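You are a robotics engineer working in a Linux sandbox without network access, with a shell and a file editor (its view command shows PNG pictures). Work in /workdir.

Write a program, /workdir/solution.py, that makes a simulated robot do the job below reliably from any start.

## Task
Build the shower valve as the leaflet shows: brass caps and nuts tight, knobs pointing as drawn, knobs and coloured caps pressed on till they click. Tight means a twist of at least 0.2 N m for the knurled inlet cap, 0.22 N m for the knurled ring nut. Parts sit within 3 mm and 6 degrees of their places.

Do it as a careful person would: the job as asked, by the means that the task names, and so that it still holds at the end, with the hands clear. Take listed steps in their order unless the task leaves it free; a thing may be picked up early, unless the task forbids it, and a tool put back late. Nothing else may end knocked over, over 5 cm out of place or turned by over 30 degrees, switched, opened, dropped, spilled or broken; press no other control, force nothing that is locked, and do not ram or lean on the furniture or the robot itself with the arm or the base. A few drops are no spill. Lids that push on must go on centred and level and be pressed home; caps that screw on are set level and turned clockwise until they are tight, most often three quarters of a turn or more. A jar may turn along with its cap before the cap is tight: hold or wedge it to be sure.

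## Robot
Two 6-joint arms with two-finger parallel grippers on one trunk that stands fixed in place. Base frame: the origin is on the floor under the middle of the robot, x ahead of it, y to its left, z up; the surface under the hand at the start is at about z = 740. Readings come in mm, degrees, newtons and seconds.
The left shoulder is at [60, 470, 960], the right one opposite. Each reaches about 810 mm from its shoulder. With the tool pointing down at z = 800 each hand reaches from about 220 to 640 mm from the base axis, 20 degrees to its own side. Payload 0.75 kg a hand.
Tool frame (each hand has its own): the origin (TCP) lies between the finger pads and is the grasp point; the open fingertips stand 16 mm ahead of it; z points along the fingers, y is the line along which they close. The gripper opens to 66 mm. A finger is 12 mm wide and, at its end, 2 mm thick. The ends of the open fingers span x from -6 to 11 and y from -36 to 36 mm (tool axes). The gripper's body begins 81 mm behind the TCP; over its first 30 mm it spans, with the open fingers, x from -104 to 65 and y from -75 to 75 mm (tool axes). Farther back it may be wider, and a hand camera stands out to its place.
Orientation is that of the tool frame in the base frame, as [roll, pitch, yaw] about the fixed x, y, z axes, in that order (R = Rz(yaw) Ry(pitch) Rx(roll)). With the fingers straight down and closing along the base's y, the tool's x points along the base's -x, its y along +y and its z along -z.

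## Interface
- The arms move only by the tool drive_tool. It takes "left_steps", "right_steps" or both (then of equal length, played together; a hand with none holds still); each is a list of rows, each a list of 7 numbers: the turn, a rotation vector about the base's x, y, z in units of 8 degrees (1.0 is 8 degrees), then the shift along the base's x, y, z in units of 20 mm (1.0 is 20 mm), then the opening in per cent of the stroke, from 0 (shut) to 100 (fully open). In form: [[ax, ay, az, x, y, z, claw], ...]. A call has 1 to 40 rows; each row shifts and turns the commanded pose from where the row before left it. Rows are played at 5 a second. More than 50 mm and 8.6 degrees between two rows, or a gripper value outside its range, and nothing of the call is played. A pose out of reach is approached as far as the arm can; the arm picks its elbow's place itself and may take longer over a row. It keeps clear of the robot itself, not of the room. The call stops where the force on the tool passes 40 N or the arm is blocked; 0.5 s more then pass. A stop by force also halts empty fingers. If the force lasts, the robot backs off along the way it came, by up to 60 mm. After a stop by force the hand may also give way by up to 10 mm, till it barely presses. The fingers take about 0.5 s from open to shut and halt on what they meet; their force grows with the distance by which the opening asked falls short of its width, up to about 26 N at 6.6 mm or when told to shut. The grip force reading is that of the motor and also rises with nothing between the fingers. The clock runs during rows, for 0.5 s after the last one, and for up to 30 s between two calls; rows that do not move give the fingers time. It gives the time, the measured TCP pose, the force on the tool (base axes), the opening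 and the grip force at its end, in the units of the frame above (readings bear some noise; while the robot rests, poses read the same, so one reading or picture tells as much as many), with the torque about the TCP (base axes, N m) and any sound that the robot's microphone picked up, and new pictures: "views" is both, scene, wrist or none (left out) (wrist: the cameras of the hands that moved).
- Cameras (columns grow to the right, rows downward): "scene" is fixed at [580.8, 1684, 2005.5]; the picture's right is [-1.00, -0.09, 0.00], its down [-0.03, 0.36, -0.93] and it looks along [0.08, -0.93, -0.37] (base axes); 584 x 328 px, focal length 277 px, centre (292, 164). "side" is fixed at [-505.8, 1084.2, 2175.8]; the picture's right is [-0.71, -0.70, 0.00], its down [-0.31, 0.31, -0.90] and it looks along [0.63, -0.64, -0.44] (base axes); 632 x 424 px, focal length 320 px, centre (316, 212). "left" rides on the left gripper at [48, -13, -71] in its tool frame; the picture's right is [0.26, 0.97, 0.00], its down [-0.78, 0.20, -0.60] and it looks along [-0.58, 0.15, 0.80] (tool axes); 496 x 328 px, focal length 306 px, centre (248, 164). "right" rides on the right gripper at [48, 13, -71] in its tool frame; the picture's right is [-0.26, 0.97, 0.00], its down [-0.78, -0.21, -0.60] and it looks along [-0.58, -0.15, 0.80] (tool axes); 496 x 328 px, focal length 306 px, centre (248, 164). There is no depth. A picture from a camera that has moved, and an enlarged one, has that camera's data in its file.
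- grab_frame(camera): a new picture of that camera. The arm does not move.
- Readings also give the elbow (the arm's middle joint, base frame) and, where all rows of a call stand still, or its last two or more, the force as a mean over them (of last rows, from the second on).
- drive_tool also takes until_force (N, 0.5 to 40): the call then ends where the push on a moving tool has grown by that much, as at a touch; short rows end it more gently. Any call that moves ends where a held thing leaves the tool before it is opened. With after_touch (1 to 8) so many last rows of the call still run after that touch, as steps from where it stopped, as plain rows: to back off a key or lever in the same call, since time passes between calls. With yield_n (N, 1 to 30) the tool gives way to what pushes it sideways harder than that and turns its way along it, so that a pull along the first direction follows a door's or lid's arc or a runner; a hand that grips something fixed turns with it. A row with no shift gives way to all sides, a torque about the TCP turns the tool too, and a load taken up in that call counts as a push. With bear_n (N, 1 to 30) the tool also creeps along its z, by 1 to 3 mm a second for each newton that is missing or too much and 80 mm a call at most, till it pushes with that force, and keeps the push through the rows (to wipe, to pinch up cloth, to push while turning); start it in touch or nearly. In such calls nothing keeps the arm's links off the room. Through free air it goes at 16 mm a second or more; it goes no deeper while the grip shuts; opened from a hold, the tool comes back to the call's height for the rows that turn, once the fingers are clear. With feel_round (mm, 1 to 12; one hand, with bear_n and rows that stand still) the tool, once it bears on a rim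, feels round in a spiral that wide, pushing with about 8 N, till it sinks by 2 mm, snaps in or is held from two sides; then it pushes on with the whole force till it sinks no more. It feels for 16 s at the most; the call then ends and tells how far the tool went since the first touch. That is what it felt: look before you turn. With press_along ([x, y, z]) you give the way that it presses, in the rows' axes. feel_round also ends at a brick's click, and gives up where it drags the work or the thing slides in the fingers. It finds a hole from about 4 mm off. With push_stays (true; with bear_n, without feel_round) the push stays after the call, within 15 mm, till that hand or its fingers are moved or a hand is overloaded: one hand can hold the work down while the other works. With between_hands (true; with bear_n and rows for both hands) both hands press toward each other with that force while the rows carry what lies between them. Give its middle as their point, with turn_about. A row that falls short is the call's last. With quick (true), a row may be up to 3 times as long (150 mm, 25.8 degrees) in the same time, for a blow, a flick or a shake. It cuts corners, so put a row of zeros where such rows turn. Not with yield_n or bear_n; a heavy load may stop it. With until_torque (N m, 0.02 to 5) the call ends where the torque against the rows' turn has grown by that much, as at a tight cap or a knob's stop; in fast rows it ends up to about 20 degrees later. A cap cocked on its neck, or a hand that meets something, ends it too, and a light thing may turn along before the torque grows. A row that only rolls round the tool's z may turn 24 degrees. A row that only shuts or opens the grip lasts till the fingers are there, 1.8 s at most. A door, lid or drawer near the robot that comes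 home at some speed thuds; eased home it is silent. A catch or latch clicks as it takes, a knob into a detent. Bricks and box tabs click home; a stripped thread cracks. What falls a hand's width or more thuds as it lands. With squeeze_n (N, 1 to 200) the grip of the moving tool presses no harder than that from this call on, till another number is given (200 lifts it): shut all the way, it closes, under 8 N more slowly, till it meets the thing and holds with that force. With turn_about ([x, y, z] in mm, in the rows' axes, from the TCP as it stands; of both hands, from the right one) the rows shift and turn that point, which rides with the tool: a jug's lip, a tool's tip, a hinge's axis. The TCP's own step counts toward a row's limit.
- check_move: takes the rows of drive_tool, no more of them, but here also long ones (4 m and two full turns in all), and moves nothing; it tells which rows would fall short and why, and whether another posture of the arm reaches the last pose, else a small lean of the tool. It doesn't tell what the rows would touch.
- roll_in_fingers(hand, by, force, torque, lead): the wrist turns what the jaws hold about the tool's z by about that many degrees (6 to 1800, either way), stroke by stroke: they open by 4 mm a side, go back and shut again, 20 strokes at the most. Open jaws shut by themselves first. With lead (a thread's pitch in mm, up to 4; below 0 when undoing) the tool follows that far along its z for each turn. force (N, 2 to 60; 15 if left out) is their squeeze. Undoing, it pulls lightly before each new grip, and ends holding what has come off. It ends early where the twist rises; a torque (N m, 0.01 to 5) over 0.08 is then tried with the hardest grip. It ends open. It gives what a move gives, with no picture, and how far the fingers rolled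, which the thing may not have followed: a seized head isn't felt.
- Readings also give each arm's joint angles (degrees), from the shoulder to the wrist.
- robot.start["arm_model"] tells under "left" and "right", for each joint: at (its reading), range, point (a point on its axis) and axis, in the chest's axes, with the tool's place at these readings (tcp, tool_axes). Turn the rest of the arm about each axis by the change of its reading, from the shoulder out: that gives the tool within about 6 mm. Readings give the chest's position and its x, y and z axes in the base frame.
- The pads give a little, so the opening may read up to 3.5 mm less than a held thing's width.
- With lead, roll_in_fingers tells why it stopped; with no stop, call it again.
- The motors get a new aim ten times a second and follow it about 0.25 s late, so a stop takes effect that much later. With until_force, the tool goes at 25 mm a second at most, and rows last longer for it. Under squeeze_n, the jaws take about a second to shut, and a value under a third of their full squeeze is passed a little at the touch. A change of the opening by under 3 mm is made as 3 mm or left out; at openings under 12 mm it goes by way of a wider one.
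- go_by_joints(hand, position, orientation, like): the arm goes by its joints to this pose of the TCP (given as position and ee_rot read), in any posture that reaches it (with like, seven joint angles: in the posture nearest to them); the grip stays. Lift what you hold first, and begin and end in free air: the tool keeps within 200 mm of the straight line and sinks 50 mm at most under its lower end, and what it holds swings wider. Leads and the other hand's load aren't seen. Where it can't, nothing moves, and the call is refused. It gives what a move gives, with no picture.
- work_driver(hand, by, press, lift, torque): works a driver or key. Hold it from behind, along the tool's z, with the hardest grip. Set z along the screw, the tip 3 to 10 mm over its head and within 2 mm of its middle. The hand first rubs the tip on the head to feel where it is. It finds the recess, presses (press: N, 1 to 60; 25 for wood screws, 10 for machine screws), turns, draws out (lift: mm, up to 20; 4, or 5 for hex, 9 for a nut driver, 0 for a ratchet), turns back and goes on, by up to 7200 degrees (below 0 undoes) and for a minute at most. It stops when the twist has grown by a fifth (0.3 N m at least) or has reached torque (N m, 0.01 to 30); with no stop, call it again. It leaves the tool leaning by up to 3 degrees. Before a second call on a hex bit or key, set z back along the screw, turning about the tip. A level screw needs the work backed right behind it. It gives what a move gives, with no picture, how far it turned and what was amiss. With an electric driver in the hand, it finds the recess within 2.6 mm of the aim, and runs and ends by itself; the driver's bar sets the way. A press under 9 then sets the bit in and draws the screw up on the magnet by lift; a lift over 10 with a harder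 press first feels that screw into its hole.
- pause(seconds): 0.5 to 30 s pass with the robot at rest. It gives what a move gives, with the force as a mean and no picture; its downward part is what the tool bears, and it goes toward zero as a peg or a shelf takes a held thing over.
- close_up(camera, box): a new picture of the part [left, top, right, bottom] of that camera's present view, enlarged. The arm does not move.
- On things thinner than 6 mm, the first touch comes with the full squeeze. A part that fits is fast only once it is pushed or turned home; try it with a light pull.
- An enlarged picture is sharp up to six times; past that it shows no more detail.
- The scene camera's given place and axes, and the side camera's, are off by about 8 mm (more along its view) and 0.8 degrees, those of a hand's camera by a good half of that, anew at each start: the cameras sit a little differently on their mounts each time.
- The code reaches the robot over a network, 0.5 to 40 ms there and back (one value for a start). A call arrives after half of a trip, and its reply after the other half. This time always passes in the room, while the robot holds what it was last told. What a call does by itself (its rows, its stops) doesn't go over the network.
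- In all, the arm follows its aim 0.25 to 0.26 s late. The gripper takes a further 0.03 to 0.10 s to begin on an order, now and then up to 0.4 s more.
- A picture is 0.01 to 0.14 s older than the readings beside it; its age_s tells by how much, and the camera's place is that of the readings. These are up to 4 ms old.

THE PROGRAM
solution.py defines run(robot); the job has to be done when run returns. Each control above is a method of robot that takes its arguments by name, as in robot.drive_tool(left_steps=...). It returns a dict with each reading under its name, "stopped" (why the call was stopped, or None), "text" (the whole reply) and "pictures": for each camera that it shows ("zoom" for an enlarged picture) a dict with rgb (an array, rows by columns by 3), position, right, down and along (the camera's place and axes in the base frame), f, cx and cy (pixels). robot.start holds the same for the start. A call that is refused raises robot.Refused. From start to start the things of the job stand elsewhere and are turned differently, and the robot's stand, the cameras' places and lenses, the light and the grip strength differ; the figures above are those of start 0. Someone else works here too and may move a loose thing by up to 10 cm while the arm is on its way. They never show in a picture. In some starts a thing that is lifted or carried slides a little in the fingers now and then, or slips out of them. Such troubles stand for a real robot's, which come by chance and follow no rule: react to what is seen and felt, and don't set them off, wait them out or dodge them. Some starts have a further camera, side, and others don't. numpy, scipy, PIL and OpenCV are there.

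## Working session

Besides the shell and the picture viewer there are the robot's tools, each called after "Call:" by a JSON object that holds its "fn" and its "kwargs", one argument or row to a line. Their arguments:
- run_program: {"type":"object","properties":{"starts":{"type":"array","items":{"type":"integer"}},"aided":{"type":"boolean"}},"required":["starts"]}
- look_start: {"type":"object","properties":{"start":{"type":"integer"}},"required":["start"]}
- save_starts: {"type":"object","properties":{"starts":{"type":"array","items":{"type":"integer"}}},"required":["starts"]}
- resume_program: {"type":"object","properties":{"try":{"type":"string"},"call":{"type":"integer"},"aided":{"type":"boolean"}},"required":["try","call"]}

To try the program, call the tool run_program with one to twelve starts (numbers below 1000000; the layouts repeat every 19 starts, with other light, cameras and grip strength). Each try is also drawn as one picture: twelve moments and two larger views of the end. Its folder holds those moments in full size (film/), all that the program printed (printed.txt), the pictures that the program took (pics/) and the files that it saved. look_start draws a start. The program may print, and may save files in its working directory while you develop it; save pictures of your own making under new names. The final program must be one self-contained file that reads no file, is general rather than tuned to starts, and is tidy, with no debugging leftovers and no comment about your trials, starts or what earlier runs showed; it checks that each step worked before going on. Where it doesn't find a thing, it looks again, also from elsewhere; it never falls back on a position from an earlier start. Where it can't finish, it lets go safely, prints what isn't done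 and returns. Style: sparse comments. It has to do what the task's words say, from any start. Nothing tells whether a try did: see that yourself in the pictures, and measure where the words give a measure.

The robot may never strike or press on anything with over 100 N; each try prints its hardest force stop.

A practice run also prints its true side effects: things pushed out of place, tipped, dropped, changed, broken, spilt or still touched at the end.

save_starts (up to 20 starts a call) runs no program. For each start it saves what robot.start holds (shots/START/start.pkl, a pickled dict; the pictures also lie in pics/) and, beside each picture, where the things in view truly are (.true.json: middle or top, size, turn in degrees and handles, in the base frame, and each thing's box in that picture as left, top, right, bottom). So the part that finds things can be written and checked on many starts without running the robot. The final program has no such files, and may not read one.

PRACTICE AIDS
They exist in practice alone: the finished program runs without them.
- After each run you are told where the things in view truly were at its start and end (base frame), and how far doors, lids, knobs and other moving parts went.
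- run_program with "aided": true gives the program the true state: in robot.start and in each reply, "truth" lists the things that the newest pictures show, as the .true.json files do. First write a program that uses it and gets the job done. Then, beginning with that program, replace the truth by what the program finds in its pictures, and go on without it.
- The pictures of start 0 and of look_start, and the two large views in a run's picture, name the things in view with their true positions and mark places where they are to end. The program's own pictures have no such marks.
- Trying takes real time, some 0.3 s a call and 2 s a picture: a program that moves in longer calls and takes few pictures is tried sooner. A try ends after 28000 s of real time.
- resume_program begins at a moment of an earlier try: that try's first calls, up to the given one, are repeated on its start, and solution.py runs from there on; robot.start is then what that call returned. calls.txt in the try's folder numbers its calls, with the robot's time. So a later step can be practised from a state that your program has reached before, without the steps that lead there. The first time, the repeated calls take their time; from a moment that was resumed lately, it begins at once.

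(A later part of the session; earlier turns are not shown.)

```bash
cd /workdir; sed -n 1,520p solution.py
```

```text
"""Builds the shower valve with both arms, guided by the two hand cameras."""
import cv2
import numpy as np
from scipy.optimize import linear_sum_assignment
from scipy.spatial.transform import Rotation

# ---------------------------------------------------------------- geometry

X, Y, Z = np.eye(3)
DOWN = np.diag([-1.0, 1.0, -1.0])
DEG = np.pi / 180
norm = np.linalg.norm


def unit(v):
    return v / (norm(v, axis=-1, keepdims=True) + 1e-12)


def rot(v):
    return Rotation.from_rotvec(v).as_matrix()


def rotvec(R):
    return Rotation.from_matrix(R).as_rotvec()


def angle(a, b):
    return np.arccos(np.clip(unit(a) @ unit(b), -1, 1))


def heading(v):
    return np.arctan2(v[1], v[0])


def swing(a, b):
    """The shortest turn that takes direction a to direction b."""
    axis = np.cross(a, b)
    return rot(unit(axis if norm(axis) > 1e-9 else np.cross(a, X + 0.1 * Y)) * angle(a, b))


def pose(p=(0, 0, 0), R=None):
    T = np.eye(4)
    T[:3, 3] = p
    if R is not None:
        T[:3, :3] = R
    return T


def inv(T):
    return pose(-T[:3, :3].T @ T[:3, 3], T[:3, :3].T)


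def apply(T, P):
    return np.asarray(P, float) @ T[:3, :3].T + T[:3, 3]


def nudge(T, d):
    """T shifted by d[:3] and turned about its own origin by d[3:], in the outer axes."""
    return pose(T[:3, 3] + d[:3], rot(d[3:]) @ T[:3, :3])


def gap(A, B):
    """The nudge that takes B to A."""
    return np.r_[A[:3, 3] - B[:3, 3], rotvec(A[:3, :3] @ B[:3, :3].T)]


def raised(T, dz):
    return pose((0, 0, dz)) @ T


def spun(a):
    return pose(R=rot(a * Z))


def flat(T):
    """T stood level at the same place."""
    return pose(T[:3, 3], swing(T[:3, 2], Z) @ T[:3, :3])


# -------------------------------------------------------------- kinematics

UPPER, CRANK, FORE, HAND = 305.85, np.arctan2(60, 300), 300.0, 199.8
FLANGE = np.array([[0.0, 0, 1], [0, 1, 0], [-1, 0, 0]])
LOW = np.array([-120, -60, 30, -110, 16, -168]) * DEG
HIGH = np.array([120, 67, 165, 110, 120, 168]) * DEG


def axis_turn(k, a):
    R = np.eye(3)
    i, j = (k + 1) % 3, (k + 2) % 3
    R[i, i] = R[j, j] = np.cos(a)
    R[j, i], R[i, j] = np.sin(a), -np.sin(a)
    return R


def forward(q):
    """The tool's pose, counted from the shoulder."""
    R = axis_turn(2, q[0])
    a, b = q[1] + CRANK, q[1] + q[2]
    wrist = R @ (UPPER * np.sin(a) + FORE * np.sin(b), 0, UPPER * np.cos(a) + FORE * np.cos(b))
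    R = R @ axis_turn(1, b - np.pi / 2) @ axis_turn(0, q[3]) @ axis_turn(1, q[4])
    R = R @ axis_turn(0, q[5]) @ FLANGE
    return pose(wrist + HAND * R[:, 2], R)


def inverse(T):
    """Joint angles for a pose counted from the shoulder; a straight elbow if it is too far."""
    w = T[:3, 3] - HAND * T[:3, 2]
    bend = np.arccos(np.clip((w @ w - UPPER ** 2 - FORE ** 2) / (2 * UPPER * FORE), -1, 1))
    lift = np.arctan2(norm(w[:2]), w[2]) - np.arctan2(FORE * np.sin(bend), UPPER + FORE * np.cos(bend))
    R = axis_turn(2, heading(w)) @ axis_turn(1, lift + bend - np.pi / 2)
    R = R.T @ T[:3, :3] @ FLANGE.T
    return np.array([heading(w), lift - CRANK, bend + CRANK, np.arctan2(R[1, 0], -R[2, 0]),
                     np.arccos(np.clip(R[0, 0], -1, 1)), np.arctan2(R[0, 1], R[0, 2])])


def leverage(q):
    """How far the arm's weight pulls on each joint, in half metres."""
    hand = 0.2 * np.sin(q[1] + q[2] + q[4] * np.cos(q[3]))
    fore = 0.6 * np.sin(q[1] + q[2]) + hand
    return np.array([0, 0.75 * np.sin(q[1] + CRANK) + fore, fore, 0, hand, 0])


# ------------------------------------------------------------------ motion

TIP = 16.0
TIPS = np.array([7.5, 0, TIP])
STROKE = 66.0
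SAG = np.array([0, 1.36, 0.54, 0, 0.3, 0]) * DEG
STIFFNESS = np.array([43, 265, 227, 10, 37, 10.4]) * 1000
JITTER = np.array([0.05, 0.14, 0.13, 0.09, 0.11, 0.11]) * DEG


class Trouble(Exception):
    """A step did not work out; it may be tried again."""


def between(A, B, t):
    return nudge(A, t * gap(B, A))


def eased(n):
    """Fractions of a way for n full rows and two shorter ones at its end."""
    steps = np.r_[np.ones(n), 0.55, 0.2] if n > 1 else np.ones(1)
    return np.cumsum(steps) / steps.sum()


def camera_pose(picture):
    return pose(picture["position"], rot(rotvec(np.transpose([picture["right"], picture["down"], picture["along"]]))))


class Arm:
    """One arm. Poses are true ones: readings corrected by the measured joint offsets."""

    def __init__(self, robot, hand):
        self.robot, self.hand = robot, hand
        self.side = 1 if hand == "left" else -1
        start = robot.start
        self.shoulder = pose(np.add(start["chest position"], start["arm_model"][hand]["point"][1]))
        self.given_shoulder = self.shoulder
        self.offset = np.zeros(6)
        self.droop = np.zeros(6)
        self.friction = 1.0
        self.claw = 100.0
        self.load = np.zeros(6)
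        self.heard = ""
        self.cast = np.zeros(3)
        self.read(start)
        self.mount = inv(self.tool()) @ camera_pose(start["pictures"][hand])
        self.given_mount = self.mount
        self.aim = self.q - SAG * leverage(self.q)

    def read(self, reply):
        R = Rotation.from_euler("xyz", reply[self.hand + "_ee_rot"], degrees=True).as_matrix()
        self.q = inverse(inv(self.given_shoulder) @ pose(reply[self.hand + "_position"], R))
        self.width = reply[self.hand + "_gripper_width"]
        self.force = np.array(reply[self.hand + "_force"])
        self.torque = reply[self.hand + "_torque"][2]
        self.reply = reply

    def tool(self, q=None):
        q = self.q if q is None else q
        return self.shoulder @ forward(q + self.offset + self.droop * leverage(q))

    def joints(self, T):
        q = inverse(inv(self.shoulder) @ T) - self.offset
        return q - self.droop * leverage(q)

    def margin(self, T):
        """How far the pose lies inside the joints' ranges; below zero it is out of reach."""
        q = self.joints(T)
        return min((q - LOW).min(), (HIGH - q).min())

    def band(self, q):
        """How far a joint's aim has to lead before friction lets it move."""
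        return np.array([0.16, self.friction * (0.57 + 0.64 * leverage(q)[1]), 0.22, 0.1, 0.2, 0.13]) * DEG

    def lead(self):
        return self.aim - self.load + SAG * leverage(self.q) - self.q

    def drive(self, path, hold=0, loads=None, touching=False, sliding=True, **options):
        """Plays one row for each set of joint angles, with sag, friction and loads made up for."""
        start, at, aim, rows = self.q, self.q, self.aim, []
        lead = np.clip(self.lead(), -self.band(at), self.band(at))
        for q, self.load in zip(path, loads or [np.zeros(6)] * len(path)):
            moves = np.abs(q - at) > 0.03 * DEG
            lead = np.where(moves, np.sign(q - at) * self.band(q), lead) * sliding
            at = np.where(moves, q, at)
            goal = at + lead - SAG * leverage(at) + self.load
            d = gap(forward(goal), forward(aim))
            n = int(max(norm(d[:3]) / 49, norm(d[3:]) / ((25 if options.get("quick") else 8.5) * DEG))) + 1
            rows += [[*d[3:] / n / (8 * DEG), *d[:3] / n / 20, self.claw]] * n
            aim = goal
        rows += [[0.0] * 6 + [self.claw]] * hold
        for i in range(0, len(rows), 40):
            steps = [[float(v) for v in row] for row in rows[i:i + 40]]
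            self.read(self.robot.drive_tool(**{self.hand + "_steps": steps}, **options))
            self.heard += str(self.reply.get("heard", ""))
            if self.reply["stopped"]:
                break
        self.aim = aim
        if self.reply["stopped"]:
            self.lose_aim()
            if "left the tool" in self.reply["stopped"]:
                raise Trouble("a part slipped out of the fingers")
        elif len(path) and not touching:
            miss = at - self.q
            self.aim = aim - miss * (1 if max(abs(at - start)) > 8 * DEG or max(abs(miss)) > DEG else 0.5)
        return self.reply

    def lose_aim(self):
        """After a stop, or a move that the robot steered itself, the aim is about where the arm is."""
        self.load = np.zeros(6)
        self.aim = self.q - SAG * leverage(self.q)

    def line(self, T, step=12.0, **options):
        here = self.tool()
        d = gap(T, here)
        n = int(max(norm(d[:3]) / step, norm(d[3:]) / (6 * DEG))) + 1
        return self.drive([self.joints(between(here, T, t)) for t in eased(n)], **options)

    def bend(self, force, point=10 * Z):
        """How far the joints give when a point of the tool exerts this force."""
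        here = apply(self.tool(), point)
        J = np.array([apply(self.tool(self.q + d), point) - here for d in np.eye(6) * 1e-4]) * 1e4
        return J @ force / STIFFNESS

    def push(self, T, force, step=3.0, **options):
        """Moves toward a pose while bearing on what is in the way with a force."""
        here, load = self.tool(), self.bend(-force * Z)
        shares = eased(int(norm(gap(T, here)[:3]) / step) + 1)
        return self.drive([self.joints(between(here, T, t)) for t in shares], touching=True,
                          loads=[self.load + t * (load - self.load) for t in shares], **options)

    def drag(self, T, friction=11, lift=7):
        """Slides a heavy thing over the table, taking some of its weight; in a turn it twists between the pads."""
        here = self.tool()
        d = gap(T, here)
        way = norm([*d[:2], 70 * d[5]])
        load = self.bend(np.r_[friction * d[:2] / way, lift]) * (0.08, 1, 1, 0.08, 1, 0)
        T = nudge(T, np.r_[np.zeros(5), 70 * d[5] / way * 17 * DEG])
        shares = eased(int(max(norm(d[:2]) / 9, norm(gap(T, here)[3:]) / (5 * DEG))) + 2)
        self.drive([self.q] + [self.joints(between(here, T, t)) for t in shares], touching=True,
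                   loads=[self.bend(lift * Z)] + [load] * len(shares))

    def settle(self, T, within=0.7, tries=5):
        """Closes in on a pose, moving only those joints that are worth their jitter."""
        weight = np.array([1, 1, 0.45, 45, 45, 25])
        for _ in range(tries):
            here = self.tool()
            error = weight * gap(T, here)
            if norm(error) < within:
                break
            J = np.array([weight * gap(self.tool(self.q + d), here) for d in np.eye(6) * 1e-4]).T * 1e4
            best = (np.inf, None)
            for mask in range(1, 64):
                use = [j for j in range(6) if mask >> j & 1]
                step = np.zeros(6)
                step[use] = np.linalg.lstsq(J[:, use], error, rcond=None)[0]
                cost = norm(J @ step - error) ** 2 + norm(J[:, use] * JITTER[use]) ** 2
                best = min(best, (cost, step), key=lambda b: b[0])
            self.drive([self.q + best[1]])
        return norm(weight * gap(T, self.tool()))

    def grip(self, width, squeeze=200):
        self.claw = float(np.clip(100 * width / STROKE, 0, 100))
        self.drive([], hold=1, touching=True, squeeze_n=squeeze)
        return self.width

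    def relax(self):
        self.drive([self.q], touching=True, sliding=False)

    def twist(self, turn, force=0, pace=8 * DEG, **options):
        """Rolls the last joint alone, clockwise as seen from above; gives how far it went."""
        start, n = self.q, int(abs(turn) / pace) + 1
        self.drive([start + np.eye(6)[5] * turn * (i + 1) / n for i in range(n)], touching=True, sliding=False,
                   loads=[self.bend(-force * Z)] * n, **options)
        return self.q[5] - start[5]

    def steady_torque(self):
        """The torque about the tool's axis once a thread has stopped creeping."""
        return np.mean([self.drive([], hold=rows, touching=True)[self.hand + "_torque"][2] for rows in (1, 1, 1)])

    def route(self, T, floor):
        """Poses that lead up to the floor height, over by the joints, and down to a pose."""
        here = self.tool()
        ends = [raised(P, max(0, floor - P[2, 3])) for P in (here, T)]
        a, b = (np.clip(self.joints(P), LOW, HIGH) for P in ends)
        over = [self.tool(a + t * (b - a)) for t in np.linspace(0, 1, 30)]
        over = [raised(P, max(0, floor - P[2, 3])) for P in over]
        up = [between(here, ends[0], t) for t in np.linspace(0, 1, 6)]
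        down = [between(ends[1], T, t) for t in np.linspace(0, 1, 6)]
        return np.array(up + over + down)

    def travel(self, T, floor=0):
        poses = self.route(T, floor)
        qs = np.clip([self.joints(P) for P in poses], LOW, HIGH)
        steps = np.array([gap(B, A) for A, B in zip(poses, poses[1:])])
        pace = np.where((np.arange(len(steps)) < 5) | (np.arange(len(steps)) > 35), 20, 42)
        cost = np.maximum(norm(steps[:, :3], axis=1) / pace, norm(steps[:, 3:], axis=1) / (7.8 * DEG))
        cost = np.r_[0, np.cumsum(cost + 1e-9)]
        at = eased(int(cost[-1] + 0.3) + 1) * cost[-1]
        self.drive(np.transpose([np.interp(at, cost, q) for q in qs.T]))
        if self.reply["stopped"]:
            raise Trouble(f"the {self.hand} arm was stopped on its way: {self.reply['stopped']}")

    def plumb(self, point, roll=None):
        """The pose with the fingers straight down at a point and the last joint at this angle."""
        q = self.joints(pose(point, rot(self.outward(point) * Z) @ DOWN))
        return pose(point, rot(self.outward(point) * Z) @ DOWN) @ spun((self.q[5] if roll is None else roll) - q[5])

    def touching(self, point):
        """The pose with the fingertips' edge on a point, leaning little more than the reach asks for."""
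        for lean in range(5, 36, 5):
            R = rot(self.outward(point) * Z) @ rot(-lean * DEG * Y) @ DOWN
            if self.distance(point - (HAND + TIP) * R[:, 2]) < 565:
                break
        return pose(point - R @ TIPS, R)

    def distance(self, points):
        return norm(np.asarray(points)[..., :2] - self.shoulder[:2, 3], axis=-1)

    def outward(self, point):
        return heading(point - self.shoulder[:3, 3])

    def picture(self, point=None, span=None):
        """A new view; with a point, an enlarged one of about span mm round it."""
        if point is None:
            return self.view(self.robot.grab_frame(camera=self.hand), self.hand)
        lens = self.robot.start["pictures"][self.hand]
        P = apply(inv(self.tool() @ self.mount), point)
        size = SIZE * np.clip(lens["f"] * span / P[2] / SIZE[1], 0.2, 1)
        corner = np.clip((lens["cx"], lens["cy"]) + lens["f"] * P[:2] / P[2] - size / 2, 0, SIZE - size)
        box = [float(v) for v in (*corner, *(corner + size))]
        return self.view(self.robot.close_up(camera=self.hand, box=box), "zoom")

    def view(self, reply, name):
        picture = reply["pictures"][name]
        self.q = inverse(inv(self.given_shoulder) @ camera_pose(picture) @ inv(self.given_mount))
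        return View(picture, self)

    def viewpoint(self, point, distance, turn=0, pitch=0, roll=0, floor=890):
        """A reachable pose that shows the point just ahead of the fingers, near the given angles."""
        sight = apply(self.mount, distance * unit(np.array([0, -0.2, 1])))
        options = [(abs(a) + 1.5 * abs(b) + 1.5 * abs(c), turn + a, pitch + b, roll + c)
                   for a in range(-120, 121, 20) for b in (0, -10, 10, 20, 30, 45) for c in (0, -15, 15, -30, 30)]
        for _, a, b, c in sorted(options):
            R = rot((self.outward(point) + a * DEG) * Z) @ rot(-b * DEG * Y) @ rot(c * DEG * X) @ DOWN
            T = pose(point - R @ sight, R)
            T = raised(T, max(0, floor - T[2, 3]))
            if max(abs(b), abs(c)) <= 35 and self.margin(T) > 3 * DEG:
                return T
        raise Trouble(f"the {self.hand} camera can't get a view of {np.round(point)}")

    def park(self):
        self.travel(self.shoulder @ pose((260, 0, 20), DOWN), 930)


# ---------------------------------------------------------------- pictures

BRASS, WHITE, GREY, SLATE, DARK, RED, BLUE, GREEN, MAT, WOOD, CHROME = range(11)
SIZE = np.array([496, 328])


def soft(x):
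    return 0.5 + 0.5 * np.tanh(x)


def sample(image, u):
    u = np.clip(u - 0.5, -9, 999).astype(np.float32)
    return cv2.remap(image, u, None, cv2.INTER_LINEAR, borderMode=cv2.BORDER_REPLICATE)


def finger_edges(width):
    """The outline of both fingers in the tool frame, as pairs of points."""
    edges = np.array([[(-1.3, 0, 16), (-16.1, 4.1, -24)], [(-1.3, 0, 16), (8.3, 0, 16)],
                      [(8.3, 2.4, 16), (16.45, 19.5, -24)]]) + width / 2 * Y
    return np.array([edges, edges * (1, -1, 1)])


class View:
    """A picture of a hand camera, with the maps that models are scored on."""

    def __init__(self, picture, arm):
        self.rgb, self.f = picture["rgb"], picture["f"]
        self.centre = np.array([picture["cx"], picture["cy"]], float)
        self.arm, self.q, self.width = arm, arm.q.copy(), arm.width
        self.cache, self.fix = {}, np.eye(4)

    def pose(self):
        return self.fix @ self.arm.tool(self.q) @ self.arm.mount

    def pixels(self, P):
        return self.centre + self.f * P[..., :2] / np.maximum(P[..., 2:], 5)

    def project(self, P):
        return self.pixels(apply(inv(self.pose()), P))

    def cached(self, key, make):
        if key not in self.cache:
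            self.cache[key] = make()
        return self.cache[key]

    def clear(self):
        """1 where neither a finger nor the picture's border is in the way."""
        def make():
            mask = np.zeros(SIZE[::-1], np.uint8)
            mask[2:-2, 2:-2] = 1
            for edges, side in zip(finger_edges(self.width), (1, -1)):
                far = edges[:, 0] + 1.45 * (edges[:, 1] - edges[:, 0])
                P = np.vstack([edges[:, 0], far, far[0] + 70 * side * Y, edges[2, 1] + 45 * side * Y])
                hull = cv2.convexHull(self.pixels(apply(inv(self.arm.mount), P)).astype(np.int32))
                cv2.fillConvexPoly(mask, hull, 0)
                cv2.polylines(mask, [hull], True, 0, int(self.f / 60) + 3)
            return mask
        return self.cached("clear", make)

    def shows(self, u):
        return sample(self.clear(), np.atleast_2d(u)[None])[0] > 0

    def lab(self):
        def make():
            lab = cv2.cvtColor(self.rgb.astype(np.float32) / 255, cv2.COLOR_RGB2Lab)
            return cv2.GaussianBlur(lab, (0, 0), 0.8)
        return self.cached("lab", make)

    def tones(self):
        """Redness, blueness and lightness, as logarithms."""
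        red, green, blue = np.log(cv2.GaussianBlur(self.rgb.astype(np.float32), (0, 0), 0.7) + 8).transpose(2, 0, 1)
        return np.dstack([red - green, blue - green, green])

    def cast(self):
        """How far the camera's colours are off, from a view of a green board on the wooden table."""
        tones = self.tones()[::2, ::2].reshape(-1, 3) - (-0.09, -0.21, 4.8)
        steps = np.arange(-0.61, 0.8, 0.02)
        counts = cv2.GaussianBlur(np.histogram2d(tones[:, 0], tones[:, 1], (steps, steps))[0], (0, 0), 1.5)
        both = counts[15:46, 15:46] * counts[33:64, 6:37]
        mat = 0.02 * (np.array(np.unravel_index(both.argmax(), both.shape)) - 15)
        return np.median(tones[norm(tones[:, :2] - mat, axis=1) < 0.08], axis=0)

    def colours(self):
        """For each material, how much each pixel speaks for it (up to 100) or against it."""
        def make():
            a, b, light = np.float32(self.tones() - self.arm.cast).transpose(2, 0, 1)
            lit = soft((light - 4.15) * 6)
            red, blue = soft((a - 0.62) * 8) * soft((b + 0.35) * 8), soft((b - 0.17) * 10)
            green = soft((-a - 0.13) * 20) * soft((-a - b - 0.47) * 12) * lit
            neutral = soft((b + 0.23) * 14) * soft((a + 0.03) * 20) * (1 - red) * (1 - blue)
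            slate = soft((a + b + 0.18) * 14) * soft((b + 0.29) * 15) * soft((4.8 - light) * 6) * (1 - red) * (1 - blue)
            brass = soft((-b - 0.62) * 8)
            glare = soft((light + self.arm.cast[2] - 5.42) * 15)
            mat = soft((0.05 - a) * 15) * soft((b + 0.45) * 10) * (1 - blue) * (1 - green) * lit
            wood = soft((a - b - 0.42) * 15)
            white = np.maximum(np.maximum(neutral, 0.45 * mat) * lit, soft((light - 5.2) * 12) * soft((b + 0.25) * 14))
            likes = [np.maximum(brass, 0.6 * glare), white, np.maximum(neutral, 0.6 * glare), slate,
                     (1 - lit) * (1 - brass) * (1 - red) * (1 - blue), red, blue, green, mat, wood, 0 * a + 0.5]
            return np.int8((np.array(likes) * 200 - 100) * self.clear())
        return self.cached("colours", make)

    def redness(self):
        """Above zero where a pixel is red or pink."""
        def make():
            a, b, _ = np.float32(self.tones() - self.arm.cast).transpose(2, 0, 1)
            return np.clip((a + 1.5 * np.minimum(b + 0.22, 0) - 0.3) / 0.35, -0.5, 1) * self.clear()
        return self.cached("redness", make)

    def ridges(self, blur):
        """Thin edges spread by a blur, with their direction as two harmonics."""
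        def thin():
            gx, gy = cv2.Sobel(self.lab(), -1, 1, 0) / 8, cv2.Sobel(self.lab(), -1, 0, 1) / 8
            xx, xy, yy = (gx * gx).sum(2), (gx * gy).sum(2), (gy * gy).sum(2)
            a = np.arctan2(2 * xy, xx - yy)
            m = np.sqrt(0.5 * (xx + yy + np.hypot(xx - yy, 2 * xy)))
            v, u = np.indices(m.shape, dtype=np.float32)
            c, s = np.cos(a / 2), np.sin(a / 2)
            crest = (m >= cv2.remap(m, u + c, v + s, 1)) & (m >= cv2.remap(m, u - c, v - s, 1))
            e = crest * np.clip((m - 0.8) / 2.5, 0, 1) * self.clear()
            return np.dstack([e * np.cos(a), e * np.sin(a), e * np.cos(2 * a), e * np.sin(2 * a)])

        def make():
            m = cv2.GaussianBlur(self.cached("thin", thin), (0, 0), blur) * (2.8 * blur)
            return m / np.maximum(1, norm(m[..., 2:], axis=2, keepdims=True))
        return self.cached(blur, make)

    def snap(self, P, along, reach):
        """The picture's edges next to model points: places, normals and weights."""
        u = self.pixels(P)
        t = unit(self.pixels(P + 0.01 * along) - u)
        n = t[:, ::-1] * (1, -1)
        s = np.arange(-reach - 1.5, reach + 1.51, 0.5)
        across = u[:, None] + n[:, None] * s[:, None]
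        strip = sum(sample(self.lab(), across + k * t[:, None]) for k in (-1.5, 0, 1.5)) / 3
        g, s = norm(strip[:, 4:] - strip[:, :-4], axis=2), s[3:-3]
        crest = (g[:, 1:-1] >= g[:, 2:]) & (g[:, 1:-1] >= g[:, :-2])
        merit = np.minimum(g[:, 1:-1], 20) * crest * np.exp(-0.5 * (s / (0.6 * reach)) ** 2)
        i, k = np.arange(len(u)), merit.argmax(1)
        a, b, c = g[i, k], g[i, k + 1], g[i, k + 2]
        shift = s[k] + np.clip(0.25 * (a - c) / np.minimum(a - 2 * b + c, -1e-6), -0.3, 0.3)
        weight = np.clip((b - 2) / 6, 0, 1) * (merit.max(1) > 0) * self.shows(u)
        return shift, n, weight
```

```bash
cd /workdir; sed -n 520,1010p solution.py
```

```text
        return shift, n, weight


# ------------------------------------------------------------------ models


def ring(x, y, z, r, n):
    a = (np.arange(n) + 0.5) * 2 * np.pi / n
    return np.c_[x + r * np.cos(a), y + r * np.sin(a), np.full(n, z), -np.sin(a), np.cos(a), 0 * a]


def stroke(a, b, spacing):
    a, b = np.array(a, float), np.array(b, float)
    n = int(norm(b - a) / spacing) + 1
    return np.c_[a + np.outer((np.arange(n) + 0.5) / n, b - a), np.tile(unit(b - a), (n, 1))]


def frame(x, y, z):
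    c = [(-x, -y, z), (x, -y, z), (x, y, z), (-x, y, z)]
    return list(zip(c, c[1:] + c[:1]))


def spread(n):
    """n points spread evenly over the unit square."""
    return (np.arange(n) + 0.5) / n, (np.arange(n) * 0.618034 + 0.3) % 1


class Shape:
    """Upright tubes (x, y, z0, z1, inner, outer radius, material), boxes and extra edges."""

    stands_out = None

    def __init__(self, tubes=(), boxes=(), lines=(), bevel=0.3, spacing=1.6):
        self.tubes, self.boxes, self.lines = list(tubes), list(boxes), list(lines)
        self.bevel, self.spacing = bevel, spacing
        edges = [stroke(a, b, spacing) for a, b in self.lines]
        faces = []
        for x, y, z0, z1, ri, ro, material in self.tubes:
            b = min(bevel, (z1 - z0) / 3)
            for r, side in ((ro, 1), (ri, -1))[:2 if ri else 1]:
                for z in (z1 - b, z0 + b)[:2 if z1 - z0 > 1 else 1]:
                    edges.append(ring(x, y, z, r - side * b, int(6.28 * r / spacing) + 4))
                s, t = spread(int(6.28 * r * (z1 - z0) / spacing ** 2 / 2) + 1)
                n = np.c_[np.cos(6.283 * t), np.sin(6.283 * t), 0 * t]
                faces.append((r * n + (x, y, z0) + np.outer(s * (z1 - z0), Z), side * n, material))
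            s, t = spread(int(3.14 * (ro * ro - ri * ri) / spacing ** 2 / 2) + 1)
            r = np.sqrt(ri * ri + s * (ro * ro - ri * ri))
            for z, side in ((z1, 1), (z0, -1)):
                faces.append((np.c_[x + r * np.cos(6.283 * t), y + r * np.sin(6.283 * t), z + 0 * t],
                              side * Z, material))
        for lo, hi, material in self.boxes:
            size = np.subtract(hi, lo)
            for k in range(3):
                s, t = spread(int(size[k - 1] * size[k - 2] / spacing ** 2 / 2) + 1)
                for side in (0, 1):
                    P = np.roll(np.c_[side + 0 * s, s, t], k, axis=1) * size + lo
                    faces.append((P, np.eye(3)[k] * (2 * side - 1), material))
        self.edges = np.vstack(edges)
        self.points = np.vstack([P for P, _, _ in faces])
        self.normals = np.vstack([np.broadcast_to(n, P.shape) for P, n, _ in faces])
        self.materials = np.concatenate([np.full(len(P), m) for P, _, m in faces])
        self.low, self.high = self.points.min(0), self.points.max(0)
        self.middle = (self.low[2] + self.high[2]) / 2 * Z
        self.radius = norm(self.points - self.middle, axis=1).max()

    def hidden(self, P, eye, skin):
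        D = eye - P
        D = np.where(np.abs(D) < 1e-6, 1e-6, D)
        out = np.zeros(len(P), bool)
        dd = D[:, 0] ** 2 + D[:, 1] ** 2
        for x, y, z0, z1, ri, ro, _ in self.tubes:
            ta, tb = (z0 + skin - P[:, 2]) / D[:, 2], (z1 - skin - P[:, 2]) / D[:, 2]
            ta, tb = np.maximum(np.minimum(ta, tb), 0), np.minimum(np.maximum(ta, tb), 1)
            u, v = P[:, 0] - x, P[:, 1] - y
            oo, od = u * u + v * v, u * D[:, 0] + v * D[:, 1]
            near, first, last = (oo + t * (2 * od + t * dd) for t in (np.clip(-od / dd, ta, tb), ta, tb))
            wall = np.maximum(first, last) > (ri + skin) ** 2 if ri else True
            out |= (tb > ta) & (near < (ro - skin) ** 2) & wall & (z1 - z0 > 2 * skin)
        for lo, hi, _ in self.boxes:
            ta, tb = (np.add(lo, skin) - P) / D, (np.subtract(hi, skin) - P) / D
            out |= np.minimum(np.maximum(ta, tb).min(1), 1) > np.maximum(np.minimum(ta, tb).max(1), 0)
        return out

    def distance(self, P):
        """From points to the shape, with its tubes taken as solid."""
        sides = [np.stack([np.hypot(P[..., 0] - x, P[..., 1] - y) - r, np.maximum(z0 - P[..., 2], P[..., 2] - z1)], -1)
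                 for x, y, z0, z1, _, r, _ in self.tubes]
        sides += [np.maximum(lo - P, P - hi) for lo, hi, _ in self.boxes]
        return np.min([norm(np.maximum(d, 0), axis=-1) + np.minimum(d.max(-1), 0) for d in sides], axis=0)

    def outline(self, eye):
        """Edge points and their directions, as seen from an eye in the shape's frame."""
        edges = [self.edges]
        for x, y, z0, z1, _, r, _ in self.tubes:
            d = eye[:2] - (x, y)
            if z1 - z0 > 2 and norm(d) > r:
                for a in heading(d) + np.arccos(r / norm(d)) * np.array([-1, 1]):
                    u, v = x + r * np.cos(a), y + r * np.sin(a)
                    step = self.spacing * norm(eye - (x, y, z0)) / norm(d)
                    edges.append(stroke((u, v, z0), (u, v, z1), step))
        edges = np.vstack(edges)
        return edges[~self.hidden(edges[:, :3], eye, self.bevel + 0.15)]

    def skin(self, eye):
        """Visible surface points, their materials and the areas that they stand for."""
        facing = (unit(eye - self.points) * self.normals).sum(1)
        i = np.flatnonzero(facing > 0.05)
        i = i[~self.hidden(self.points[i] + 0.06 * self.normals[i], eye, 0.02)]
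        return self.points[i], self.materials[i], facing[i] * 2 * self.spacing ** 2


def thinned(weights, n):
    """Indices of n points drawn evenly by weight."""
    total = np.cumsum(weights)
    return np.searchsorted(total, (np.arange(n) + 0.5) / n * total[-1])


class Sight:
    """What a view should show of a shape near a pose; scores many such poses at once."""

    def __init__(self, shape, view, T, n=120, others=()):
        self.view, self.camera = view, inv(view.pose())
        eye = view.pose()[:3, 3]
        edges = shape.outline(apply(inv(T), eye))
        points, materials, areas = shape.skin(apply(inv(T), eye))
        areas = areas * np.where(np.isin(materials, (RED, BLUE, GREEN)) & (shape.materials[0] != materials), 4, 1)
        for other, U in others:
            local = inv(U) @ T
            edges = edges[~other.hidden(apply(local, edges[:, :3]), apply(inv(U), eye), -0.3)]
            areas = areas * ~other.hidden(apply(local, points), apply(inv(U), eye), -0.3)
        self.all_edges = edges
        self.area = min(areas.sum(), 12 * len(edges) * shape.spacing)
        i = thinned(areas + 1e-9, n)
        self.points, self.materials = np.float32(points[i]), materials[i]
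        self.scale = view.f / norm(eye - apply(T, shape.middle))
        self.stands_out = shape.stands_out
        weights = np.ones(len(edges))
        if self.stands_out is not None:
            across = swing(Z, apply(inv(T), eye) - shape.middle)
            ways = ring(0, 0, 0, 1, 20)[:, :3] @ across.T
            reach = ((shape.edges[:, :3] - shape.middle) @ ways.T).max(0) + 3.5
            self.points = np.float32(np.vstack([self.points, shape.middle + ways * reach[:, None]]))
            self.materials = np.r_[self.materials, np.full(20, self.stands_out)]
            cells = np.floor(edges[:, :3] @ across[:, :2] / (1.3 * shape.spacing)) @ (1, 1000)
            _, cell, crowd = np.unique(cells, return_inverse=True, return_counts=True)
            weights = 1.3 / crowd[cell]
        self.length = weights.sum() * shape.spacing
        self.edges = np.float32(edges[thinned(weights, n)] if len(edges) else shape.edges)

    def score(self, poses, blur):
        """Agreement of colours and of edges, each from -1 to 1; the blur is in mm."""
        view = self.view
        M = np.float32(self.camera @ poses)
        R, t = M[:, :3, :3].transpose(0, 2, 1), M[:, None, :3, 3]
        u = np.clip(view.pixels(self.points @ R + t), 0, SIZE - 1).astype(int)
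        likes = view.colours()[self.materials, u[..., 1], u[..., 0]] / 100
        if self.stands_out is None:
            colour = likes.mean(1)
        else:
            colour = likes[:, :-20].mean(1) - np.maximum(likes[:, -20:], 0).mean(1)
        P, along = self.edges[:, :3] @ R + t, self.edges[:, 3:] @ R
        tx, ty = (along[..., k] * P[..., 2] - P[..., k] * along[..., 2] for k in (0, 1))
        size = tx * tx + ty * ty + 1e-9
        c, s = (ty * ty - tx * tx) / size, -2 * tx * ty / size
        u = view.pixels(P)
        m = sample(view.ridges(int(2 ** np.clip(np.round(np.log2(blur * self.scale)), 0, 3))), u)
        edge = 0.6 * (m[..., 0] * c + m[..., 1] * s) + 0.4 * (m[..., 2] * (c * c - s * s) + m[..., 3] * 2 * c * s)
        return colour, (edge * ((u > 0) & (u < SIZE)).all(2)).mean(1)


def merit(sights, poses, blur):
    """Evidence for each pose, as an area in square millimetres a view."""
    total = 0
    for sight in sights:
        colour, edge = sight.score(poses, blur)
        total = total + colour * sight.area + edge * sight.length * 5
    return total / len(sights)


def nudged(T, d, pivot):
    R = rot(d[:, 3:])
    poses = np.tile(np.eye(4), (len(d), 1, 1))
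    poses[:, :3, :3] = R @ T[:3, :3]
    poses[:, :3, 3] = pivot + d[:, :3] + R @ (T[:3, 3] - pivot)
    return poses


def hunt(shape, views, T, cover, blurs, others=(), n=160):
    """Cross-entropy search round a pose; cover is the covariance of the search."""
    rng = np.random.default_rng(0)
    leash, gone = np.linalg.inv(cover + 1e-10 * np.eye(6)), np.zeros(6)
    for i, blur in enumerate(blurs):
        if i % 3 == 0:
            sights = [Sight(shape, view, T, others=others) for view in views]
        d = rng.normal(size=(n, 6)) @ np.linalg.cholesky(cover + 1e-10 * np.eye(6)).T
        d[0] = 0
        pivot = apply(T, shape.middle)
        scores = merit(sights, nudged(T, d, pivot), blur)
        astray = np.maximum((((gone + d) @ leash) * (gone + d)).sum(1) - 16, 0)
        best = d[np.argsort(astray * 0.01 * sights[0].area - scores)[:n // 10]]
        gone = gone + best.mean(0)
        cover = 0.25 * cover + 0.75 * best.T @ best / len(best)
        T = nudged(T, best.mean(0)[None], pivot)[0]
    return T, scores.max()


def edge_terms(view, edges, T, reach):
    """Normal equations for a nudge of T that lays model edges on the picture's."""
    camera = view.pose()
    M = inv(camera) @ T
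    P = apply(M, edges[:, :3])
    keep = view.shows(view.pixels(P)) if len(P) else []
    if sum(keep) < 6:
        return np.zeros((6, 6)), np.zeros(6), 0, 0
    P, edges = P[keep], edges[keep]
    reach = float(np.clip(reach * view.f / np.median(P[:, 2]), 1.5, 14))
    shift, n, weight = view.snap(P, edges[:, 3:] @ M[:3, :3].T, reach)
    g = (np.c_[n, -(n * P[:, :2]).sum(1) / P[:, 2]] * view.f / P[:, 2:]) @ camera[:3, :3].T
    A = np.c_[g, np.cross(edges[:, :3] @ T[:3, :3].T, g)]
    sigma = max(0.55, reach / 3)
    weight = weight / (1 + (shift / sigma) ** 2) ** 1.5
    W = weight / sigma ** 2 / 4
    return A.T @ (A * W[:, None]), A.T @ (W * shift), weight.sum(), len(P)


def align(shape, views, T, reaches, prior, cover, others=()):
    """Fits the edges; gives the pose, its information and the share of edges that were met."""
    belief = np.linalg.inv(cover)
    for i, reach in enumerate(reaches):
        if i % 3 == 0:
            outlines = [Sight(shape, view, T, 1, others).all_edges for view in views]
        H, g, met, count = map(sum, zip(*(edge_terms(v, e, T, reach) for v, e in zip(views, outlines))))
        T = nudge(T, np.linalg.solve(H + belief, g + belief @ gap(prior, T)))
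    return T, H, met / max(count, 12)


def locate(shape, views, T, cover, others=(), reach=2.5):
    """Searches round a pose and then fits the edges; gives the pose and the share of edges met."""
    rough, _ = hunt(shape, views, T, cover, np.geomspace(reach, 0.4, 9), others, 150)
    fits = [align(shape, views, U, (1, 0.8, 0.6, 0.5, 0.4), T, cover, others) for U in (rough, T)]
    return max(fits, key=lambda fit: fit[2])[::2]


def variances(mm, degrees):
    return np.diag(np.r_[np.ones(3) * mm, np.ones(3) * degrees * DEG] ** 2)


def grid(box, step):
    x, y = np.meshgrid(np.arange(box[0], box[1] + 1, step), np.arange(box[2], box[3] + 1, step))
    return np.c_[x.ravel(), y.ravel()]


def sweep(shape, views, box, step, yaws, z, blur, n=90):
    """Scores an upright shape all over a box (x0, x1, y0, y1): the poses and their merits."""
    places = grid(box, step)
    poses, scores = [], []
    for yaw in yaws:
        T = pose((*places.mean(0), z), rot(yaw * Z))
        poses.append(np.tile(T, (len(places), 1, 1)))
        poses[-1][:, :2, 3] = places
        scores.append(merit([Sight(shape, view, T, n) for view in views], poses[-1], blur))
    return np.concatenate(poses), np.concatenate(scores)


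def attitudes(tilts):
    """Turns that tilt an upright thing by these angles, toward all sides."""
    turns = []
    for tilt in np.array(tilts) * DEG:
        n = int(14 * np.sin(tilt)) + 1
        turns += [rot(tilt * np.array([np.cos(a), np.sin(a), 0])) for a in np.arange(n) * 2 * np.pi / n]
    return turns


def lowest(shape, T):
    return (shape.points @ T[2, :3]).min() + T[2, 3]


def best_spin(shape, views, T):
    """Turns a keyed thing about its axis to where its key, button or lever shows."""
    for spins, blur in ((np.arange(0, 360, 20), 1.3), ([0], 0.6)):
        options = np.array([[T @ spun((a + b) * DEG) for b in np.linspace(-8, 8, 5) * blur / 1.3] for a in spins])
        scores = [merit([Sight(shape, view, poses[2], 900) for view in views], poses, blur) for poses in options]
        T = options.reshape(-1, 4, 4)[np.argmax(scores)]
    return T


# ------------------------------------------------------------------ things

TABLE, BOARD = 740.0, 748.0
INLET, SOCKET = 102.0, 38.0

MAT_SHAPE = Shape(boxes=[((-135, -125, 0), (135, 125, 8), MAT)], lines=frame(135, 125, 7.6), spacing=6)


def body_shape(fitted=()):
    """The valve body (x from red to blue, the dots toward -y) with the steps done so far."""
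    tubes, lines = [], frame(124.5, 44.6, 4.7)
    for side, bore, dot in ((-1, 14.7, RED), (1, 11.7, BLUE)):
        tubes += [(side * SOCKET, 0, 50.3, 60, bore, 17.5, BRASS), (side * SOCKET, 0, 34.2, 50.3, bore, 20.1, BRASS),
                  (side * INLET, 0, 25.8, 39.5, 7.3, 10.2, BRASS), (side * INLET, 0, 8, 25.8, 7.3, 13.5, BRASS),
                  (side * 69, 0, 34.2, 47.9, 0, 3.3, BRASS), (0, side * 20, 34.2, 47.9, 0, 3.3, BRASS),
                  (side * 90, -32, 5, 5.2, 0, 5.75, dot)]
    boxes = [((-125, -45, 0), (125, 45, 5), GREY), ((-75, -26, 5), (75, 26, 34.2), BRASS),
             ((-125, -10, 8), (125, 10, 24), BRASS), ((28, 0, 9), (48, 54, 29), BRASS)]
    for kind, at in fitted:
        shape, d = kind.shape, np.array([at, 0, kind.seat])
        tubes += [(x + at, y, z0 + kind.seat, z1 + kind.seat, *rest) for x, y, z0, z1, *rest in shape.tubes]
        boxes += [(lo + d, hi + d, material) for lo, hi, material in shape.boxes]
        lines += [(a + d, b + d) for a, b in shape.lines]
    return Shape(tubes, boxes, lines, spacing=3)


def hand_shape(width):
    """Boxes round the fingers and the housing, in the tool frame."""
    boxes = [((-104, -75, -140), (65, 75, -81), DARK)]
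    for z1, z0 in zip((17, 10, 3, -5, -15, -30, -50), (10, 3, -5, -15, -30, -50, -81)):
        t = (16 - z0) / 40
        for side in (1, -1):
            y0, y1 = sorted(side * (width / 2 + np.array([1 + 4 * t, 3 + 17.1 * t])))
            boxes.append(((-2 - 14.8 * t, y0, z0), (9 + 8.2 * t, y1, z1), DARK))
    return Shape(boxes=boxes, lines=frame(65, 75, -81), spacing=40)


def finger_points(width):
    points = []
    for z in (16, 12, 7, 1, -6, -14, -24, -36, -50, -66):
        t = (16 - z) / 40
        points += [(x, side * (width / 2 + y), z) for x in np.linspace(-1.3 - 14.8 * t, 8.3 + 8.2 * t, 3 + int(2 * t))
                   for y in (4.1 * t, 2.4 + 17.1 * t) for side in (1, -1)]
    return np.array(points)


HOUSING = np.array([(x, y, -81) for x in np.linspace(-104, 65, 9) for y in np.linspace(-75, 75, 8)]
                   + [(x, y, -69) for x in (35, 62) for y in (-35, 0, 35)])


STAND = Shape([(60, y, 830, 1050, 0, 100, DARK) for y in (470, -470)], [((-200, -640, 600), (178, 640, 832), DARK)],
              spacing=200)
HULL = np.array([(x, side * y, z) for side in (1, -1) for x, y, z in (
    (0, 36, 6), (0, 60, -46), (0, 52, -90), (-86, 30, -108), (52, 15, -88), (0, 40, -200))])


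def stand_room(poses):
    """For each tool pose, how far the hand is from the robot's own stand."""
    return STAND.distance(HULL @ poses[:, :3, :3].transpose(0, 2, 1) + poses[:, None, :3, 3]).min(1)


def clearance(points, poses, things):
    """For each pose, the least distance from points that ride with it to these things."""
    P = points @ poses[:, :3, :3].transpose(0, 2, 1) + poses[:, None, :3, 3]
    least = P[..., 2] - TABLE
    for shape, T in things:
        Q = apply(inv(T), P)
        near = ((Q > shape.low - 25) & (Q < shape.high + 25)).all(-1)
        least[near] = np.minimum(least[near], shape.distance(Q[near]))
    return least.min(1)


def lug(half, reach, root, z0, z1, material):
    """A box that stands out toward -y, and its edges."""
    lines = [((x, -reach, z), (x, -root, z)) for x in (half, -half) for z in (z0, z1)]
    lines += [((x, -reach, z0), (x, -reach, z1)) for x in (half, -half)]
    lines += [((-half, -reach, z), (half, -reach, z)) for z in (z0, z1)]
    return dict(boxes=[((-half, -reach, z0), (half, 1 - root, z1), material)], lines=lines)


class Kind:
    """A sort of part, with z up from its foot.

    grip: the height at which the fingertips hold it, and its width there.
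    way: its foot's heights over the table where it meets the body, where it is let go, and at the end.
    press: the height of the face that is pressed home, and the fingers' opening for that."""

    def __init__(self, name, rings, grip, way, press=None, torque=None, bevel=0.3, spacing=1.6, key=None):
        self.name, self.press, self.torque, self.keyed = name, press, torque, key is not None
        (self.tips, self.width), (self.entry, self.start, self.seat) = grip, way
        tubes = [row if len(row) == 7 else (0, 0, *row) for row in rings]
        self.shape, self.loose = (Shape(tubes, bevel=bevel, spacing=spacing, **(key or {})) for _ in range(2))
        self.plain = Shape(tubes, bevel=bevel, spacing=spacing)
        self.height = self.shape.high[2]
        self.material = self.plain.stands_out = self.loose.stands_out = np.bincount(self.shape.materials).argmax()
        self.heart = self.shape.points[self.shape.materials == self.material, 2].mean() * Z


def cartridge(name, r, material):
    rings = [(0, 4.4, 0, r, material), (4.4, 6.3, 0, r + 0.1, DARK), (6.3, 14.4, 0, r, material),
             (14.4, 16.3, 0, r + 0.1, DARK), (16.3, 25.8, 0, r, material), (25.8, 28.2, 0, 17.1, material),
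             (28.2, 42.7, 0, 12.5, material), (42.7, 65, 0, 3.85, BRASS)]
    return Kind(name, rings, (30.5, 25), (60, 36.5, 34.3), (42.7, 15), bevel=0.1, key=lug(3, 16.95, r, 20.5, 28.4, RED))


def knob(name, hole, key):
    rings = [(8, 32, hole, 20.7, SLATE), (8, 22, 0, hole, SLATE), (0, 8, 14.5, 20.7, SLATE)]
    return Kind(name, rings, (9, 41), (92, 82.3, 81.1), (32, 24), bevel=0.35, key=key)


def index_cap(name, r, peg, material):
    rings = [(8.2, 14, 0, r, material), (0, 8.2, 0, peg, material)]
    return Kind(name, rings, (7.5, 2 * r), (113.1, 108.5, 105.4), (14, 0), bevel=0.1, spacing=1.2)


def cover_plate():
    lines = [((-72, y, 8), (72, y, 8)) for y in (29.6, -29.6)] + [((x, -24, 8), (x, 24, 8)) for x in (77.6, -77.6)]
    for x in (SOCKET, -SOCKET):
        rim = ring(x, 0, 8, 23.7, 32)[:, :3]
        lines += list(zip(rim, np.roll(rim, 1, axis=0)))
    boxes = [((x0, y0, 0), (x1, y1, 7.9), GREY) for x0, x1, y0, y1 in (
        (-78, -62, -24, 24), (-14, 14, -24, 24), (62, 78, -24, 24), (-78, 78, -30, -24), (-78, 78, 24, 30))]
    dots = [(-70, 0, 8, 8.2, 0, 5, RED), (70, 0, 8, 8.2, 0, 5, BLUE)]
    return Kind("cover plate", dots, (-5, 60), (79.5, 50, 48.1), spacing=2.5, key=dict(boxes=boxes, lines=lines))


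CHECK = Kind("check valve", [(6.1, 24, 0, 7.1, WHITE), (0, 3.9, 0, 7.1, WHITE), (3.9, 6.1, 0, 7.2, DARK),
                             (24, 24.1, 0, 4.5, GREEN)], (10, 14), (39.5, 33, 26.3), (24, 0), spacing=1)
INLET_CAP = Kind("inlet cap", [(0, 19.4, 10.7, 13.7, BRASS), (19.4, 24, 0, 13, BRASS)],
                 (7, 27), (39.5, 35, 30.3), torque=0.2, bevel=0.4)
THERMOSTAT = cartridge("thermostat cartridge", 13.9, WHITE)
FLOW = cartridge("flow cartridge", 10.9, BLUE)
CARTRIDGES = (THERMOSTAT, FLOW)
NUT = Kind("ring nut", [(0, 12.5, 17.5, 19.7, BRASS), (12.5, 16, 12.9, 19.5, BRASS)],
           (3, 40), (64.5, 56, 51.6), torque=0.22, bevel=0.05)
STOP = Kind("stop ring", [(0, 9, 4.1, 10.9, BRASS), (9, 10, 5.2, 10.8, BRASS)],
            (2, 22), (99.5, 79, 77.8), bevel=0, spacing=1.2)
SLEEVE = Kind("sleeve", [(0, 45, 21.1, 22.7, CHROME)], (18, 45), (67.6, 37, 34.5), bevel=0.05, spacing=2.2)
PLATE = cover_plate()
TEMPERATURE = knob("temperature knob", 7.9, lug(4.4, 25.4, 20.7, 16.2, 28.4, RED))
LEVER = knob("lever knob", 5.9, lug(3.8, 41.9, 20.7, 20.3, 29.5, CHROME))
RED_CAP = index_cap("red cap", 12.4, 5, RED)
BLUE_CAP = index_cap("blue cap", 10.5, 3.5, BLUE)
CLICKING = (TEMPERATURE, LEVER, RED_CAP, BLUE_CAP)

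INNER_STEPS = [(CHECK, -INLET), (CHECK, INLET), (INLET_CAP, -INLET), (INLET_CAP, INLET),
               (THERMOSTAT, -SOCKET), (FLOW, SOCKET), (NUT, -SOCKET), (NUT, SOCKET), (STOP, -SOCKET)]
TRIM_STEPS = [(SLEEVE, -SOCKET), (SLEEVE, SOCKET), (PLATE, 0.0), (TEMPERATURE, -SOCKET), (LEVER, SOCKET),
              (RED_CAP, -SOCKET), (BLUE_CAP, SOCKET)]
STEPS = INNER_STEPS + TRIM_STEPS
BODY_SHAPE = body_shape()


class Part:
    key_hidden = False

    def __init__(self, kind, T, astray=False):
        self.kind, self.shape, self.T, self.astray = kind, kind.shape, T, astray

    def middle(self):
        return apply(self.T, self.shape.middle)

    def tilt(self):
        return angle(self.T[:3, 2], Z)

    def awkwardness(self):
        """Parts that were lost or badly set come first, then the upright ones."""
        return self.tilt() - 4 * self.astray


# --------------------------------------------------------------- searching

RESTING = (0, 22, 50, 90, 180)
ANYHOW = (0, 20, 42, 65, 90, 115, 150, 180)


def best_views(views, point, radius, n):
    """The views that show a place best."""
    rim = ring(*point, radius, 8)[:, :3]
    worth = [view.shows(view.project(rim)).mean() ** 4 * view.f / norm(view.pose()[:3, 3] - point) ** 2
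             * (apply(inv(view.pose()), point)[2] > 50) for view in views]
    return [views[i] for i in np.argsort(worth)[::-1][:n] if worth[i] > 0.04 * max(worth)]


def material_maps(views, box, body):
    """For some heights and each material, a map from above of how far all views agree that it is there."""
    places, layers = grid(box, 3), []
    for z in (TABLE + 1, BOARD + 4, BOARD + 14, BOARD + 24, BOARD + 33):
        P = np.c_[places, np.full(len(places), z)]
        total, count = 0, 0
        for view in views:
            local = apply(inv(view.pose()), P)
            u = np.clip(view.pixels(local), 0, SIZE - 1).astype(int)
            shown = (view.clear()[u[:, 1], u[:, 0]] > 0) & (local[:, 2] > 50)
            shown[shown] = ~body.shape.hidden(apply(inv(body.T), P[shown]), apply(inv(body.T), view.pose()[:3, 3]), -2)
            weight = shown * (300 / norm(local, axis=1)) ** 2
            total, count = total + weight * (view.colours()[:, u[:, 1], u[:, 0]] + 100.0) / 200, count + weight
        layers.append((total / np.maximum(count, 1)) ** 2)
    return places, np.float32(layers).reshape(len(layers), CHROME + 1, -1, len(np.unique(places[:, 0])))


def morph(image, *operations):
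    """Opens and closes a map with discs of these sizes in mm."""
    image = np.pad(image, 30, "edge")
    for operation, size in operations:
```

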